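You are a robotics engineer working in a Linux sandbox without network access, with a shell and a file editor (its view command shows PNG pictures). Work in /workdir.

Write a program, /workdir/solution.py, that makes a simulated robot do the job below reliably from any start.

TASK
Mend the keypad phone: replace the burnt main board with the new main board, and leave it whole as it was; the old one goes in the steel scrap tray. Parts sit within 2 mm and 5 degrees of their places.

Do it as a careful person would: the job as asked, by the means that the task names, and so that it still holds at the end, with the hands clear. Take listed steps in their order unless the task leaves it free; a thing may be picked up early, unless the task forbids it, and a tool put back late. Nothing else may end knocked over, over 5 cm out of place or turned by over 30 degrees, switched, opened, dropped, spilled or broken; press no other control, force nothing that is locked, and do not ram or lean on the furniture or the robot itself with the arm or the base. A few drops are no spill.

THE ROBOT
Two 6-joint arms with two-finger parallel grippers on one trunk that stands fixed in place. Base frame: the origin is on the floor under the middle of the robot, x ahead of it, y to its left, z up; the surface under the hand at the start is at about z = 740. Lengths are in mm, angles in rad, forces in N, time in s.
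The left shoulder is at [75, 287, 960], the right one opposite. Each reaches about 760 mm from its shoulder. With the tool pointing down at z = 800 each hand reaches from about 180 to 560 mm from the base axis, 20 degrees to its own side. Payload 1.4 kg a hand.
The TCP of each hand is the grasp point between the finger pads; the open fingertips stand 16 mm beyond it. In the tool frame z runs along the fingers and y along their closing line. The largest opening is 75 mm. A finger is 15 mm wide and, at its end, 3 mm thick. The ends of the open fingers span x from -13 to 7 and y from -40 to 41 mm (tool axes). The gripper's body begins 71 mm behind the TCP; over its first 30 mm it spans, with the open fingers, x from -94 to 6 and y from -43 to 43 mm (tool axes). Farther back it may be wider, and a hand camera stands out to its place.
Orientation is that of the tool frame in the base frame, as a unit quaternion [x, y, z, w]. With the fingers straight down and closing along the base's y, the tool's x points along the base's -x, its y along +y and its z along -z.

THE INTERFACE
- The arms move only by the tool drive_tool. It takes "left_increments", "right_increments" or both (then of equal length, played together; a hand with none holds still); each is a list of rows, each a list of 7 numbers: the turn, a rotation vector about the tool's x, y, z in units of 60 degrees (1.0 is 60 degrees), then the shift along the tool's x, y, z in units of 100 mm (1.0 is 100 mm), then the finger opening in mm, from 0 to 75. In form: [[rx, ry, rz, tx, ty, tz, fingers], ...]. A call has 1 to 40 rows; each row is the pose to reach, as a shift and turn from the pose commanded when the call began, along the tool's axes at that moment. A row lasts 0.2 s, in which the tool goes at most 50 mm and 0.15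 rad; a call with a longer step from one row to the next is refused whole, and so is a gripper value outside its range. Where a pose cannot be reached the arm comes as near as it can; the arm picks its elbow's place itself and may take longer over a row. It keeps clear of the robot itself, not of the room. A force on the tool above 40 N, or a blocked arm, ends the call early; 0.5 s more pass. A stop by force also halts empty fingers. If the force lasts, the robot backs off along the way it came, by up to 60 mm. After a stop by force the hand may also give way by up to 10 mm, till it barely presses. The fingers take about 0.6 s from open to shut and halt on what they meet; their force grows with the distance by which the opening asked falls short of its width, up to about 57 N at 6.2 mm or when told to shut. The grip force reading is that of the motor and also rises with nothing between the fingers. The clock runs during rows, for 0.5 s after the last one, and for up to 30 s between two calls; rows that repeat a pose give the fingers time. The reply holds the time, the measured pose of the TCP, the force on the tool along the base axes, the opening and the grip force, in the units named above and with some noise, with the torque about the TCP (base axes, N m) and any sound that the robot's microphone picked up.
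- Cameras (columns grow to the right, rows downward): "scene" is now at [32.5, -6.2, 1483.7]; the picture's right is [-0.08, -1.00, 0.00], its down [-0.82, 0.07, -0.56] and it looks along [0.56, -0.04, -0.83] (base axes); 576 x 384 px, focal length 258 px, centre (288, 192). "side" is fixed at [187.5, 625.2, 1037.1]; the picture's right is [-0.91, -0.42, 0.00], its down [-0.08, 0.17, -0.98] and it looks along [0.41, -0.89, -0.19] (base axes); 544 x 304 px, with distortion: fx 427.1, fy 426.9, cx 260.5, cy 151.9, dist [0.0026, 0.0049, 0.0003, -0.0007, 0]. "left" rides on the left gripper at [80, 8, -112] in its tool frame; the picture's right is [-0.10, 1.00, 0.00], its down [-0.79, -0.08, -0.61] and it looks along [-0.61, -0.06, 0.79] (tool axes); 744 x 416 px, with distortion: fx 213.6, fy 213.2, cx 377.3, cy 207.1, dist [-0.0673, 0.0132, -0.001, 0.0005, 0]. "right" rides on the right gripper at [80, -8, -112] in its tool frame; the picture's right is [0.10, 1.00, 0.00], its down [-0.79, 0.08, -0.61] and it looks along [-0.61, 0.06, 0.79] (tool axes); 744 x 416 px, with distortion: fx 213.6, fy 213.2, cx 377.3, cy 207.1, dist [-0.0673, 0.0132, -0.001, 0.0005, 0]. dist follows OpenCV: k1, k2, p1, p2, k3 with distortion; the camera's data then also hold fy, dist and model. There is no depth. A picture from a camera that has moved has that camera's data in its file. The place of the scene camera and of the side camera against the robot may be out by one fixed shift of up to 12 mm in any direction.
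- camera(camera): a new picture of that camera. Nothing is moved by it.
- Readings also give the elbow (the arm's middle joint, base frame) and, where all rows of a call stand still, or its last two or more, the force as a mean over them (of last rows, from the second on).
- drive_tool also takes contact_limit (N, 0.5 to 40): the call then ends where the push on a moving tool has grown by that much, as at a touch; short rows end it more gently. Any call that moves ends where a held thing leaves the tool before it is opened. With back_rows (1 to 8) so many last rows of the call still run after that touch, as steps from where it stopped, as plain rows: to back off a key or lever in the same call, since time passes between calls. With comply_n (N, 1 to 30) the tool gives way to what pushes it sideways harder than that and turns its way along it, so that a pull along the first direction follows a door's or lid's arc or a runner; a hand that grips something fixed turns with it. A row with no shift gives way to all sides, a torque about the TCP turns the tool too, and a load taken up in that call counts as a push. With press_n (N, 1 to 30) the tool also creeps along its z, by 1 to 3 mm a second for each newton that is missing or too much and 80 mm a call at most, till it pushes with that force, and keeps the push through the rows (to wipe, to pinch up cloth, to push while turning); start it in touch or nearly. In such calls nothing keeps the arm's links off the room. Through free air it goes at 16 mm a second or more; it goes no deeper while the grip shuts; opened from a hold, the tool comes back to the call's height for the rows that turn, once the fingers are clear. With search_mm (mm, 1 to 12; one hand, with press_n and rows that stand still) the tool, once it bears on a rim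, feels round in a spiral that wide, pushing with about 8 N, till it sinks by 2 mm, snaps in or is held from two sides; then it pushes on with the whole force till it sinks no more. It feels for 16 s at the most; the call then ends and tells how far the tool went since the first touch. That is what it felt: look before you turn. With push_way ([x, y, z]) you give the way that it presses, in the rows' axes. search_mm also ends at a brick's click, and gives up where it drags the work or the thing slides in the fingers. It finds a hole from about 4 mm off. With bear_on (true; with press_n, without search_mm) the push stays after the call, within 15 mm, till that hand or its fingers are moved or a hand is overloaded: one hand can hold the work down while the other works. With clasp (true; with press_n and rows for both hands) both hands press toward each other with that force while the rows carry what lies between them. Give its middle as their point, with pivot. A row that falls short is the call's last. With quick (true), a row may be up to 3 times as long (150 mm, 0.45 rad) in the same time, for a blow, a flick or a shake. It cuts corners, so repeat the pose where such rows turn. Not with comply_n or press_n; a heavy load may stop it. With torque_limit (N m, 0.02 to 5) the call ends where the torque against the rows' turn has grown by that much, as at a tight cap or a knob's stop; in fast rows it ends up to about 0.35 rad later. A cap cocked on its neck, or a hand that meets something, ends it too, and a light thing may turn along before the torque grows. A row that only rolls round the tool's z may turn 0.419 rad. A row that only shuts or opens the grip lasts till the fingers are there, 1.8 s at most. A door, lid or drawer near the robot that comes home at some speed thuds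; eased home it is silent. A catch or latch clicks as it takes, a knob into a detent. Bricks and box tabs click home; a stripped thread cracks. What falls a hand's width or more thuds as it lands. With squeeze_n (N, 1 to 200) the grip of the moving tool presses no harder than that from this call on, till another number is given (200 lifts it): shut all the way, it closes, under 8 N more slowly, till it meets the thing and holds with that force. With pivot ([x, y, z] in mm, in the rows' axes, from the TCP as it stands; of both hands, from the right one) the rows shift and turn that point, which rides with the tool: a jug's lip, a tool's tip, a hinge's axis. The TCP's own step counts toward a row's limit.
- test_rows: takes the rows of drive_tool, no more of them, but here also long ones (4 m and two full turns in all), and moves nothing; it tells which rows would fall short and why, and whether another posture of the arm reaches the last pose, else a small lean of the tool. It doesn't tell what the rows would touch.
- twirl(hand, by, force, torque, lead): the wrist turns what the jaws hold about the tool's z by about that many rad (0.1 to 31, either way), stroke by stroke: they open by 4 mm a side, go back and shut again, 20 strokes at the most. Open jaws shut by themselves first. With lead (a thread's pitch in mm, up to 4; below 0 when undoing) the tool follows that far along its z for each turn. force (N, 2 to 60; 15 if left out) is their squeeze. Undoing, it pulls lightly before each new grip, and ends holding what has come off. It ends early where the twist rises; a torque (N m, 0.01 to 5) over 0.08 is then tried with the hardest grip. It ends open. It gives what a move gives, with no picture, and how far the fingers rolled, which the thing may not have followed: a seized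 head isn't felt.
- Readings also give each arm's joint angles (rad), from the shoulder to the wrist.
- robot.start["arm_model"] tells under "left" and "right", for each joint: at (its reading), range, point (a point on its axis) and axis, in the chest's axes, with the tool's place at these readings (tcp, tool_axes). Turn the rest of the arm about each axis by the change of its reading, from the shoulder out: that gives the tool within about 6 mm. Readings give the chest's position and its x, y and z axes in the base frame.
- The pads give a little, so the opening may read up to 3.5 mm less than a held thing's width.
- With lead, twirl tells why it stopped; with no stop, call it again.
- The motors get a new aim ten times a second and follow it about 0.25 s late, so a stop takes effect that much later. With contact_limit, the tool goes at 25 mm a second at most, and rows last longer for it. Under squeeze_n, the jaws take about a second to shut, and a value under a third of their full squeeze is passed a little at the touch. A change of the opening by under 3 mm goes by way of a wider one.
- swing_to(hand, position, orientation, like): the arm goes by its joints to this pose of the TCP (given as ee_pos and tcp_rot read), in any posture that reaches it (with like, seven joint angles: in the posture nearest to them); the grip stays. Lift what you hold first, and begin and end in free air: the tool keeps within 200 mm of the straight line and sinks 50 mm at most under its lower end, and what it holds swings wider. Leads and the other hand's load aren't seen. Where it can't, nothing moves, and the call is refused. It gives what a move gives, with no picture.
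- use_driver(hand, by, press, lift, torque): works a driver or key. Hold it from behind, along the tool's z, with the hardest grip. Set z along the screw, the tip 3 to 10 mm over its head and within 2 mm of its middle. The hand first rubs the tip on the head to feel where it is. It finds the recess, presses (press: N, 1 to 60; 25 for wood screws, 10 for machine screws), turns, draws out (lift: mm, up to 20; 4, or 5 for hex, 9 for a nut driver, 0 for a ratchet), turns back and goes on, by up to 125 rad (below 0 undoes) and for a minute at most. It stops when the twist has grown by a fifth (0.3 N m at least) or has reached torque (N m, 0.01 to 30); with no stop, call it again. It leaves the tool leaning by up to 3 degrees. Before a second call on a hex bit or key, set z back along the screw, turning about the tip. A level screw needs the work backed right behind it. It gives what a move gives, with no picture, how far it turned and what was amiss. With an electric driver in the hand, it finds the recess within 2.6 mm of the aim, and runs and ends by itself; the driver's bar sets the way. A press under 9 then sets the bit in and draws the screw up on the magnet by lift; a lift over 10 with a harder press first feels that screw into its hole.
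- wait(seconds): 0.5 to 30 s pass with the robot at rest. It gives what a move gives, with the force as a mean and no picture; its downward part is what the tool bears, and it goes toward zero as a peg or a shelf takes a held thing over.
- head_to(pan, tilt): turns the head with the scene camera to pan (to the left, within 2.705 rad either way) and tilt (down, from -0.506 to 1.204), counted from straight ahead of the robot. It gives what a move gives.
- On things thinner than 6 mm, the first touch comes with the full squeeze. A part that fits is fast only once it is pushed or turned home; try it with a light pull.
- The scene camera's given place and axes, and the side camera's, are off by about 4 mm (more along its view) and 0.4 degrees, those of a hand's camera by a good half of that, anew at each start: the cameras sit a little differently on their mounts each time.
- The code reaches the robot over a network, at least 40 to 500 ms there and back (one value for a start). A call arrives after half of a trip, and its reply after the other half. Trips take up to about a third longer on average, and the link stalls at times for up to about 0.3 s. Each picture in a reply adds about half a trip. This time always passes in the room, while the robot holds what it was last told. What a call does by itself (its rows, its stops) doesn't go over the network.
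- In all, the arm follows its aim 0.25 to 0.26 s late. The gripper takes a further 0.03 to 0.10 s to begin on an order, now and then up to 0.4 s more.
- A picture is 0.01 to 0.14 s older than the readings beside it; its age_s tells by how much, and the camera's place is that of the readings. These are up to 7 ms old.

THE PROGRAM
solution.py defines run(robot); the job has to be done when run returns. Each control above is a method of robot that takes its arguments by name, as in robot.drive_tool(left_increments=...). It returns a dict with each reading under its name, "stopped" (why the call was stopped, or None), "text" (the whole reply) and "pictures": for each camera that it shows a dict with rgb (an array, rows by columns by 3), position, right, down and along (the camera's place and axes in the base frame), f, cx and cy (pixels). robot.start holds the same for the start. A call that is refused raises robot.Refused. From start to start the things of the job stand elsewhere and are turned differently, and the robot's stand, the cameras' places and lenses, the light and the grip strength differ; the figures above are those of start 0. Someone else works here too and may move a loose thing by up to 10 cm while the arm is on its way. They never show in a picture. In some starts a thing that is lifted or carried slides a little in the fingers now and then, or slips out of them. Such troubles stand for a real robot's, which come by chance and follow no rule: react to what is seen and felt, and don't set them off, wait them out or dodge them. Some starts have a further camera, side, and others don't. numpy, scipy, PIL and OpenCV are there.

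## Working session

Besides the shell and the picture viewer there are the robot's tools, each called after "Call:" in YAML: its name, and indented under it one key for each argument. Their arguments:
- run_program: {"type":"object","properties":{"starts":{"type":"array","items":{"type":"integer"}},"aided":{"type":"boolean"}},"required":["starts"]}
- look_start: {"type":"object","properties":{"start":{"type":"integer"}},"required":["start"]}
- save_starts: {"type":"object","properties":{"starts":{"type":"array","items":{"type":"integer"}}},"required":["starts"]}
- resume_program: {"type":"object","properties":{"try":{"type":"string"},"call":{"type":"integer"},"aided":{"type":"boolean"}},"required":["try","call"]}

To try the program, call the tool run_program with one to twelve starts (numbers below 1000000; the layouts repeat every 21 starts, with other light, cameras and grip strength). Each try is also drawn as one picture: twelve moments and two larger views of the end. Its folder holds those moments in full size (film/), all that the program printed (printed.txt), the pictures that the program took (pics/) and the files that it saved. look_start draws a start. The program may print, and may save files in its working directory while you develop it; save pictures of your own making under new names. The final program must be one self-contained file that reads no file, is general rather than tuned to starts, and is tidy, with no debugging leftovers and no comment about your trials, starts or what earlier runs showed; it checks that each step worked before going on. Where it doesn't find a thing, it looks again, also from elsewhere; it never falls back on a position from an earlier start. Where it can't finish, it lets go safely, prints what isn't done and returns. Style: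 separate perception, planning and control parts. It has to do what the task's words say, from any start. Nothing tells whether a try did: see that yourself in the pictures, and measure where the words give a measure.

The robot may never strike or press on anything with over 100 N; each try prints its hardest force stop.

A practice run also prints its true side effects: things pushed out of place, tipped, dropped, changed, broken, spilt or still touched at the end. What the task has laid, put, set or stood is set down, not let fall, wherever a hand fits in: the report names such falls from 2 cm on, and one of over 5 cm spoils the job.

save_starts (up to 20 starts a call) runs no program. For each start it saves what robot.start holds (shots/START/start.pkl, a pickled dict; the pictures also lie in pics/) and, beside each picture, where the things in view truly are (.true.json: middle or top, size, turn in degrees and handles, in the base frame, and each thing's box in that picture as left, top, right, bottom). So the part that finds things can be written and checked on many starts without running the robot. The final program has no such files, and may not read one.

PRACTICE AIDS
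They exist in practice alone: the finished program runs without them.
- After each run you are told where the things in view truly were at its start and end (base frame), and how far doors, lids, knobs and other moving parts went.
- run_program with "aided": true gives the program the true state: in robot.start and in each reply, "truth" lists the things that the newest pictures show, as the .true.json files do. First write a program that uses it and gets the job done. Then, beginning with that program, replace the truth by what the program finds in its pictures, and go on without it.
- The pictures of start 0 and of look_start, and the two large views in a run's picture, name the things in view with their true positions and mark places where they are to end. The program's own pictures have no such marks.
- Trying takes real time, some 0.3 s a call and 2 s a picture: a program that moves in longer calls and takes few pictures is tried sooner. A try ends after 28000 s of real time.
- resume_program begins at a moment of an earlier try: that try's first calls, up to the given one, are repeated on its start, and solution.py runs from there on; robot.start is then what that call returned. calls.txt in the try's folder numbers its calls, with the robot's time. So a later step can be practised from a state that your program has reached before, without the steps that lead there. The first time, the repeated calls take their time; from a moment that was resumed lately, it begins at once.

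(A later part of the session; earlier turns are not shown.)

```bash
cd /workdir; wc -l src/*.py; ls runs
```

```text
   87 src/a_geo.py
  199 src/b_shapes.py
  217 src/c_see.py
  153 src/d_plan.py
  490 src/e_act.py
 1146 total
002_start0
003_start0
004_start1
005_start1
006_start1
007_start1
008_start1
009_start5
010_start5
011_start1
012_start5
013_start5
014_start5
015_start5
016_start5
017_start5
018_start5
019_start5
020_start0
020_start12
020_start15
020_start3
021_start5
022_start0
022_start1
022_start12
```

```bash
cd /workdir; cat src/e_act.py
```

```text
# ======================================================================================
# Control: one hand
# ======================================================================================

class Setback(Exception):
    """A step went wrong in a way that another try may put right."""


class Stuck(Exception):
    """The job cannot be finished."""


class Hand:
    """Drives one hand in the room's frame, allowing for the error of its readings as last seen at the jig."""

    def __init__(self, robot, side):
        self.robot, self.side, self.arm = robot, side, Arm(robot.start, side)
        self.note(robot.start)
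        self.command, self.opening = self.reading, 75.0 if self.width > 74 else self.width
        picture = Picture(robot.start["pictures"][side])
        self.given_mount = inverse(self.reading) @ picture.camera
        self.mount = true_mount(picture, self.given_mount, self.opening)
        self.sightings = []                      # pairs of a reading and the pose that was seen with it
        self.bias = (np.eye(3), np.zeros(3))
        self.trim = np.zeros(3)                  # what the arm has lately fallen short by
        self.load = self.hold = None             # the part in the fingers, and its pose in the tool frame
        self.sounds, self.resting = "", False

    # ---- readings

    def note(self, reply):
        self.reading = pose(Rotation.from_quat(reply[f"{self.side}_tcp_rot"]).as_matrix(), reply[f"{self.side}_ee_pos"])
        self.angles = np.array(reply[f"{self.side}_joint angles"])[Arm.JOINTS]
        self.width, self.squeeze = reply[f"{self.side}_grip_width"], reply[f"{self.side}_grasp_force"]

    @property
    def tool(self):
        return pose(self.bias[0] @ self.reading[:3, :3], self.reading[:3, 3] + self.bias[1])

    @property
    def camera(self):
        return self.tool @ self.mount

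    def as_read(self, tool):
        return pose(self.bias[0].T @ tool[:3, :3], tool[:3, 3] - self.bias[1])

    def sighted(self, camera):
        """Takes note of where the hand's camera truly is."""
        tool = camera @ inverse(self.mount)
        self.bias = (tool[:3, :3] @ self.reading[:3, :3].T, tool[:3, 3] - self.reading[:3, 3])
        self.sightings = [old for old in self.sightings if np.dot(gap(old[0], tool), (1, 3)) > 60] + [(tool, self.bias)]

    def recall(self, tool):
        """Goes by the error that was seen in the posture most like this one."""
        if self.sightings:
            self.bias = min(self.sightings, key=lambda old: np.dot(gap(old[0], tool), (1, 3)))[1]

    def look(self):
        picture = Picture(self.robot.camera(camera=self.side)["pictures"][self.side])
        picture.mask_gripper(self.mount, self.width)
        self.reading = picture.camera @ inverse(self.given_mount)
        return picture

    # ---- moves

    def drive(self, path):
        """Plays poses, given as the robot reads them, one for each row."""
        self.resting = False
        for first in range(0, len(path), 40):
            stretch = path[first:first + 40]
            steps = [twist_of(inverse(self.command) @ row) for row in stretch]
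            rows = [[*(step[3:] / 60).tolist(), *(step[:3] / 100).tolist(), float(self.opening)] for step in steps]
            reply = self.robot.drive_tool(**{f"{self.side}_increments": rows})
            self.note(reply)
            self.sounds += " ".join(text for text in reply["text"].split("\n") if text.startswith("heard"))
            cut_short = reply["stopped"] or "out of reach" in reply["text"]
            self.command = self.reading if cut_short else stretch[-1]
            if self.load and (self.squeeze < 12 or abs(self.width - self.load.width) > 6):
                raise Setback(f"the {self.load.name} left the fingers")
            if cut_short:
                raise Setback(f"the {self.side} hand {reply['stopped'] or 'cannot reach so far'}")

    def route(self, goals, stride):
        path = [self.command]
        for goal in goals:
            start, end = path[-1], self.as_read(goal)
            distance, angle = gap(start, end)
            count = int(max(distance / stride, angle / 6)) + 1
            path += [between(start, end, (k + 1) / count) for k in range(count)]
        return path[1:]

    def go(self, *goals, stride=30.0, pause=0):
        path = self.route(goals, stride)
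        self.drive(path + path[-1:] * pause)

    def travel(self, goal, height):
        """Goes up to a safe height, across, and down to the goal."""
        start = self.tool
        if start[2, 3] < height - 5:
            self.go(shifted(start, z=height + 4 - start[2, 3]), stride=15)
        self.recall(goal)
        self.trim = np.zeros(3)
        self.go(shifted(goal, z=max(height - goal[2, 3], 0)), goal, pause=2)

    def shaken(self, aims, swings):
        """Rows that shake the joints about these aims, so that friction does not hold them off."""
        return [self.arm.forward(aim + PLAY * swing * (-1) ** k)[0] for k, (aim, swing) in enumerate(zip(aims, swings))]

    def settle(self, goal, within, tries=4):
        """Brings the fingertips to a goal, again and again till the readings are within a box about it."""
        for _ in range(tries):
            above, aim = (shifted(goal, *self.trim + lift * UP) for lift in (4, 0))
            high, low = (self.arm.solve(self.as_read(tool), self.angles)[0] for tool in (above, aim))
            aims = low + np.outer(np.linspace(1, -1, 16).clip(0), high - low)
            self.drive(self.route([above], 10) + self.shaken(aims, np.linspace(2.5, 0, 16)))
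            miss = apply(goal, FINGERTIP) - apply(self.tool, FINGERTIP)
            if (np.abs(miss) < within).all():
                return
            self.trim = np.clip(self.trim + 0.4 * miss, -4, 4)

    def ease_in(self, goal, force):
        """Lowers the hand to a goal, and bears down there with a force while a dying shake lets things slide."""
        start = self.arm.solve(self.command, self.angles)[0]
        end = self.arm.solve(self.as_read(shifted(goal, *self.trim)), self.angles)[0]
        push = self.arm.yielding(end, -force * UP)
        aims = ([start + share * (end - start) for share in np.linspace(0.15, 1, 6)]
                + [end + share * push for share in np.linspace(0.2, 2.4, 12).clip(0, 1)])
        self.drive(self.shaken(aims, np.r_[np.full(6, 1.8), np.linspace(1.8, 0, 12)]))

    def relax(self):
        """Stops pushing and pulling: aims at where the hand is."""
        self.go(self.tool, stride=8)

    def set_fingers(self, opening):
        self.opening = opening
        self.drive([self.command] * 2)

    def let_go(self, opening):
        """Opens where it is and rises clear."""
        self.load = None
        self.relax()
        self.set_fingers(opening)
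        self.go(shifted(self.tool, z=12), shifted(self.tool, z=32), stride=8, pause=2)

    def rest(self):
        if not self.resting:
            self.opening = 75.0 if self.load is None else self.opening
            self.travel(self.arm.rest, TABLE + 110)
            self.resting = True


# ======================================================================================
# Control: the job
# ======================================================================================

CLEAR = 24.0          # a part that is so far above its seat passes over the phone
NEAR, FAR = (1.2, 1.2, 1.2, 0.8, 0.8, 0.8), (6, 6, 5, 2.5, 2.5, 3)
SLID = (4, 4, 3, 5, 7, 6)
GOOD = 0.55           # the least score of a match that is believed


class Repair:
    def __init__(self, robot):
        self.robot = robot
        self.hands = {side: Hand(robot, side) for side in ("left", "right")}
        self.arms = {side: hand.arm for side, hand in self.hands.items()}
        self.parts = self.cover, self.battery, self.frame, self.burnt, self.new = phone_parts()
        self.tray = Thing("scrap tray", TRAY, 6)
        self.phone = self.clutter = None
        self.stack = []   # the parts that are in the phone, from the bottom up

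    def steps(self):
        outer = (self.cover, self.battery, self.frame)
        return ([("find the phone, the new board and the tray", self.survey, ())]
                + [(f"take off the {part.name}", self.transfer, (part, self.park)) for part in outer]
                + [("put the burnt board in the scrap tray", self.transfer, (self.burnt, self.scrap))]
                + [(f"fit the {part.name}", self.transfer, (part, self.install)) for part in (self.new, *outer[::-1])])

    # ---- finding things

    def use(self, side):
        """The hand of that side, with the other one out of its way."""
        self.hands["right" if side == "left" else "left"].rest()
        return self.hands[side]

    def overview(self):
        for hand in self.hands.values():
            hand.rest()
        return Picture(self.robot.camera(camera="scene")["pictures"]["scene"])

    def is_other(self, thing, place):
        """Whether a place is that of some other thing that could be mistaken for this one."""
        rivals = [part.pose for part in self.parts if part.shape is thing.shape and part is not thing]
        rivals += [self.phone] if thing is self.tray else []
        return any(rival is not None and gap(rival, place)[0] < 40 for rival in rivals)

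    def spot(self, picture, thing, height):
        """Where the scene camera shows a thing, the likeliest place first."""
        matches = search(picture, picture.camera, thing.shape, (*BENCH, TABLE + height), BENCH_REACH, 3.0, (3, 3, 3, 0.5, 0.5, 2))
        places = [picture.camera @ match.pose for match in matches if match.score > 0.35]
        return [level(*place[:2, 3], TABLE + height, yaw_of(place)) for place in places if not self.is_other(thing, place)]

    def survey(self):
        picture = self.overview()
        self.clutter = clutter(picture, (*BENCH, TABLE), BENCH_REACH)
        for place in self.spot(picture, self.cover, self.cover.lies_at):
            self.phone = place
            side = choose_grip(self.arms, self.cover, [place])[0]
            if self.find_jig(self.use(side), closed=True):
                break
        else:
            raise Stuck("the keypad phone is not to be found")
        self.stack = [self.burnt, self.frame, self.battery, self.cover]
        for part in self.stack:
            part.pose, part.seat = self.phone, np.eye(4)
        for thing in (self.new, self.tray):
            thing.pose = next(iter(self.spot(picture, thing, thing.lies_at)), None)
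            if thing.pose is None:
                self.locate(thing)

    def find_jig(self, hand, closed=False):
        """Shows a hand the jig from above, which tells how far its readings are off."""
        shape = Shape(JIG.edges, JIG.solids + COVER.bulk, [], JIG.half, JIG.bottom, JIG.face)
        for swing in (0, 25, -25):
            view = viewpoint(hand.arm, self.phone[:3, 3], swing)
            if view is None:
                continue
            hand.travel(view, TABLE + 110)
            picture = hand.look()
            match = search(picture, hand.camera, shape, self.phone[:3, 3], 70, 2.0, (4, 4, 8, 2.5, 2.5, 2))[0]
            if match.score < GOOD:
                continue
            ways = [match.pose, match.pose @ pose(turn(z=180))]
            if closed:
                scores = [fit(picture, COVER.edges, way, NEAR).score for way in ways]
                if max(scores) < GOOD:
                    return False
                found = ways[np.argmax(scores)]
                if gap(hand.camera @ found, self.phone)[1] > 90:
                    self.phone = self.phone @ pose(turn(z=180))
            found = min(ways, key=lambda way: gap(hand.camera @ way, self.phone)[1])
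            hand.sighted(self.phone @ inverse(found))
            return True
        return False

    def shading(self, thing, place):
        """The solids that may hide a thing at a place, in its own frame."""
        solids = list(thing.shape.solids)
        for part in self.parts:
            if part is not thing and part.pose is not None and gap(part.pose, place)[0] < 150:
                solids += placed(inverse(place) @ part.pose, part.shape.solids if isinstance(thing, Part) else part.shape.bulk)
        return solids

    def observe(self, hand, thing=None, picture=None):
        """One look: finds the held part in the fingers, the hand at the jig, and a thing where it is expected."""
        picture = picture or hand.look()
        part = hand.load
        if part:
            part.pose = hand.tool @ hand.hold
            match = follow(picture, part.shape, inverse(hand.mount) @ hand.hold, NEAR, SLID, self.shading(part, part.pose))
            if match.score < GOOD:
                raise Setback(f"the {part.name} does not lie in the fingers as it should")
            hand.hold = hand.mount @ match.pose
        if np.linalg.norm(hand.tool[:2, 3] - self.phone[:2, 3]) < 75:
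            jig = Thing("jig", JIG, 0)
            match = follow(picture, JIG, inverse(hand.camera) @ self.phone, NEAR, FAR, self.shading(jig, self.phone))
            if match.score < GOOD:
                raise Setback("the jig is not seen where it should be")
            hand.sighted(self.phone @ inverse(match.pose))
        if part:
            part.pose = hand.tool @ hand.hold
        if thing is None:
            return True
        match = follow(picture, thing.shape, inverse(hand.camera) @ thing.pose, NEAR, FAR, self.shading(thing, thing.pose))
        if match.score >= GOOD and not (thing in self.stack and thing.snaps):
            thing.pose = hand.camera @ match.pose
        return match.score >= GOOD

    def find_from_above(self, hand, thing, place, swing):
        view = viewpoint(hand.arm, place[:3, 3], swing)
        if view is None:
            return False
        hand.travel(view, TABLE + 110)
        picture = hand.look()
        matches = [match for height in (3 - thing.shape.bottom, 30)
                   for match in search(picture, hand.camera, thing.shape, (*place[:2, 3], TABLE + height), 130, 1.6, (3, 3, 8, 4, 4, 3))
                   if match.score >= GOOD and not self.is_other(thing, hand.camera @ match.pose)]
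        if matches:
            thing.pose = hand.camera @ max(matches, key=lambda match: match.score).pose
        return bool(matches)

    def locate(self, thing, hand=None):
        """Looks for a thing round where it was, then where the scene camera suggests, then all along the bench."""
        def places():
            if thing.pose is not None:
                yield thing.pose, 0
            yield from ((place, 0) for place in self.spot(self.overview(), thing, 3 - thing.shape.bottom)[:2])
            if thing.pose is not None:
                yield from ((thing.pose, swing) for swing in (30, -30))
            yield from ((pose(position=(x, y, TABLE)), 0) for y in (200, 0, -200) for x in (380, 560))

        for place, swing in places():
            side = hand.side if hand else "left" if place[1, 3] > -20 else "right"
            if self.find_from_above(self.use(side), thing, place, swing):
                return
        raise Stuck(f"the {thing.name} is not to be found")

    def misfit(self, part):
        """How far a part is from its seat: shifts and turns in the phone's frame."""
        return twist_of(inverse(self.phone @ part.seat) @ part.pose)

    def is_seated(self, part, slack=1.0):
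        off = self.misfit(part) / slack
        lifted_edge = off[2] + np.abs(np.radians(off[3:5])) @ part.shape.half[::-1]
        return (np.abs(off[:2]) < 1.6).all() and abs(off[5]) < 2.5 and off[2] < 0.7 and lifted_edge < 1.5

    # ---- moving parts

    def transfer(self, part, put):
        """Picks a part up and puts it somewhere; after a setback it is looked for and taken afresh."""
        for _ in range(6):
            hand = None
            try:
                fine = [part.pose] + ([self.phone] if put == self.install else [])
                side, grip, ease = choose_grip(self.arms, part, fine, [self.in_tray()] if put == self.scrap else [])
                if ease < 0.3:
                    raise Stuck(f"the {part.name} lies out of reach")
                hand = self.use(side)
                self.pick(hand, part, grip)
                put(hand, part)
                return
            except Setback as setback:
                print(f"Setback: {setback}.")
                self.recover(hand, part)
                if put == self.install and self.is_seated(part) and not part.snaps:
                    self.stack.append(part)
                    return
        raise Stuck(f"the {part.name} could not be handled")

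    def recover(self, hand, part):
        if hand.load and hand.squeeze >= 12:
            self.lay_down(hand, self.parking(hand, part))
        else:
            if hand.load:
                part.pose = hand.tool @ hand.hold
            hand.let_go(part.opening)
        self.locate(part, hand)

    def pick(self, hand, part, grip):
        if not hand.sightings and not self.find_jig(hand):
            raise Stuck(f"the {hand.side} hand cannot see the jig")
        hand.opening = part.opening
        hand.travel(shifted(part.pose @ grip, z=34), TABLE + 75)
        if not self.observe(hand, part):
            raise Setback(f"the {part.name} is not where it was")
        for _ in range(6):
            hand.settle(part.pose @ grip, (2, 2, 0.9))
            if not self.observe(hand, part):
                raise Setback(f"the {part.name} is not where it was")
            if self.straddles(hand, part, grip):
                break
        else:
            raise Setback(f"the fingers do not settle round the {part.name}")
        if part in self.stack:
            part.seat = inverse(self.phone) @ part.pose
        hand.set_fingers(part.width - 9)
        if hand.squeeze < 12 or abs(hand.width - part.width) > 1.8:
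            raise Setback(f"the fingers missed the {part.name}")
        hand.load, hand.hold = part, inverse(hand.tool) @ part.pose
        self.lift(hand, part)

    def straddles(self, hand, part, grip):
        """Whether both fingertips stand where closing them gives a good hold."""
        tool = inverse(part.pose) @ hand.tool
        tips = apply(tool, [FINGERTIP + (0, side * part.width / 2, 0) for side in (-1, 1)])
        aside = np.abs(tips.mean(0) - apply(grip, FINGERTIP))[:2].max()
        return aside < 3 and gap(tool, grip)[1] < 3 and part.depth[0] <= tips[:, 2].min() and tips[:, 2].max() <= part.depth[1]

    def lift(self, hand, part):
        start = hand.tool
        for pull in (CLEAR + 4, 50):
            hand.go(shifted(start, z=pull), stride=2.5, pause=1)
            if hand.tool[2, 3] > start[2, 3] + 12:
                break
        else:
            hand.relax()
            hand.let_go(part.opening)
            raise Setback(f"the {part.name} does not come free")
        if part in self.stack:
            self.stack.remove(part)
        self.observe(hand)

    def carry(self, hand, place):
        """Takes the held part over the phone's height to a place."""
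        tool = place @ inverse(hand.hold)
        hand.travel(tool, tool[2, 3] + self.phone[2, 3] + CLEAR - place[2, 3])

    def lay_down(self, hand, place):
        part = hand.load
        self.carry(hand, shifted(place, z=18))
        hand.go(shifted(place @ inverse(hand.hold), z=-11), stride=4)
        part.pose = hand.tool @ hand.hold
        hand.let_go(part.opening)

    def parking(self, hand, part):
        taken = [self.clutter] + [footprint(thing.shape, thing.pose, 10) for thing in (*self.parts, self.tray) if thing is not part]
        spot = choose_parking(hand.arm, part, inverse(hand.hold), self.phone, np.concatenate(taken))
        if spot is None:
            raise Stuck(f"there is no room for the {part.name}")
        return spot

    def park(self, hand, part):
        self.lay_down(hand, self.parking(hand, part))
        if not self.observe(hand, part):
            raise Setback(f"the {part.name} is not seen on the table")

    def in_tray(self):
        """The burnt board's place in the tray, turned as it was in the phone."""
        yaw = yaw_of(self.phone) + (yaw_of(self.tray.pose) - yaw_of(self.phone) + 90) % 180 - 90
        return level(*self.tray.pose[:3, 3], yaw)

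    def scrap(self, hand, part):
        self.carry(hand, shifted(self.in_tray(), z=45))
        if not self.observe(hand, self.tray):
            self.locate(self.tray, hand)
        self.lay_down(hand, self.in_tray())
        picture = hand.look()
        if not (self.observe(hand, part, picture) and self.observe(hand, self.tray, picture)):
            raise Setback("the burnt board is not seen in the tray")
        corners = apply(inverse(self.tray.pose), footprint(part.shape, part.pose, 0))
        if (np.abs(corners) > (*TRAY.half, 10)).any():
            raise Setback("the burnt board does not lie flat in the tray")

    def install(self, hand, part):
        if part.seat is None:
            part.seat = self.burnt.seat
        seat = self.phone @ part.seat
        self.carry(hand, shifted(seat, z=CLEAR + 4))
        self.observe(hand)
        hand.sounds = ""
        for attempt in range(10):
            self.line_up(hand, part, shifted(seat, z=part.hover))
            for force in (3, 7):
                hand.ease_in(seat @ inverse(hand.hold), force)
                self.observe(hand)
                if self.is_home(hand, part) or np.abs(self.misfit(part)[:2]).max() > 1.6:
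                    break
            if self.is_home(hand, part):
                break
            hand.go(shifted(hand.tool, z=part.hover + 4), stride=5)
        else:
            raise Setback(f"the {part.name} does not go into its seat")
        hand.let_go(part.opening)
        if not (self.observe(hand, part) and self.is_seated(part, 1.6 if part.snaps else 1.0)):
            raise Setback(f"the {part.name} is not in its seat")
        self.stack.append(part)

    def line_up(self, hand, part, place):
        for _ in range(3):
            hand.settle(place @ inverse(hand.hold), (1.0, 1.0, 2.5))
            self.observe(hand)
            off = self.misfit(part)
            if np.abs(off[:2]).max() < 1.2 and np.abs(off[3:]).max() < 1.0:
                return

    def is_home(self, hand, part):
        return "snap" in hand.sounds if part.snaps else self.is_seated(part)

    def withdraw(self):
        """Sets down whatever is still held and takes both hands away."""
        for hand in self.hands.values():
            try:
                if hand.load:
                    self.lay_down(hand, self.parking(hand, hand.load))
                hand.rest()
            except (Setback, Stuck, self.robot.Refused) as trouble:
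                print(f"The {hand.side} hand is not back at rest: {trouble}.")


def run(robot):
    repair = Repair(robot)
    steps = repair.steps()
    for done, (words, action, arguments) in enumerate(steps):
        try:
            action(*arguments)
        except (Setback, Stuck, robot.Refused) as trouble:
            print(f"Stopped, since {trouble}. Not done: {'; '.join(step[0] for step in steps[done:])}.")
            break
        print(f"Done: {words}.")
    repair.withdraw()
```

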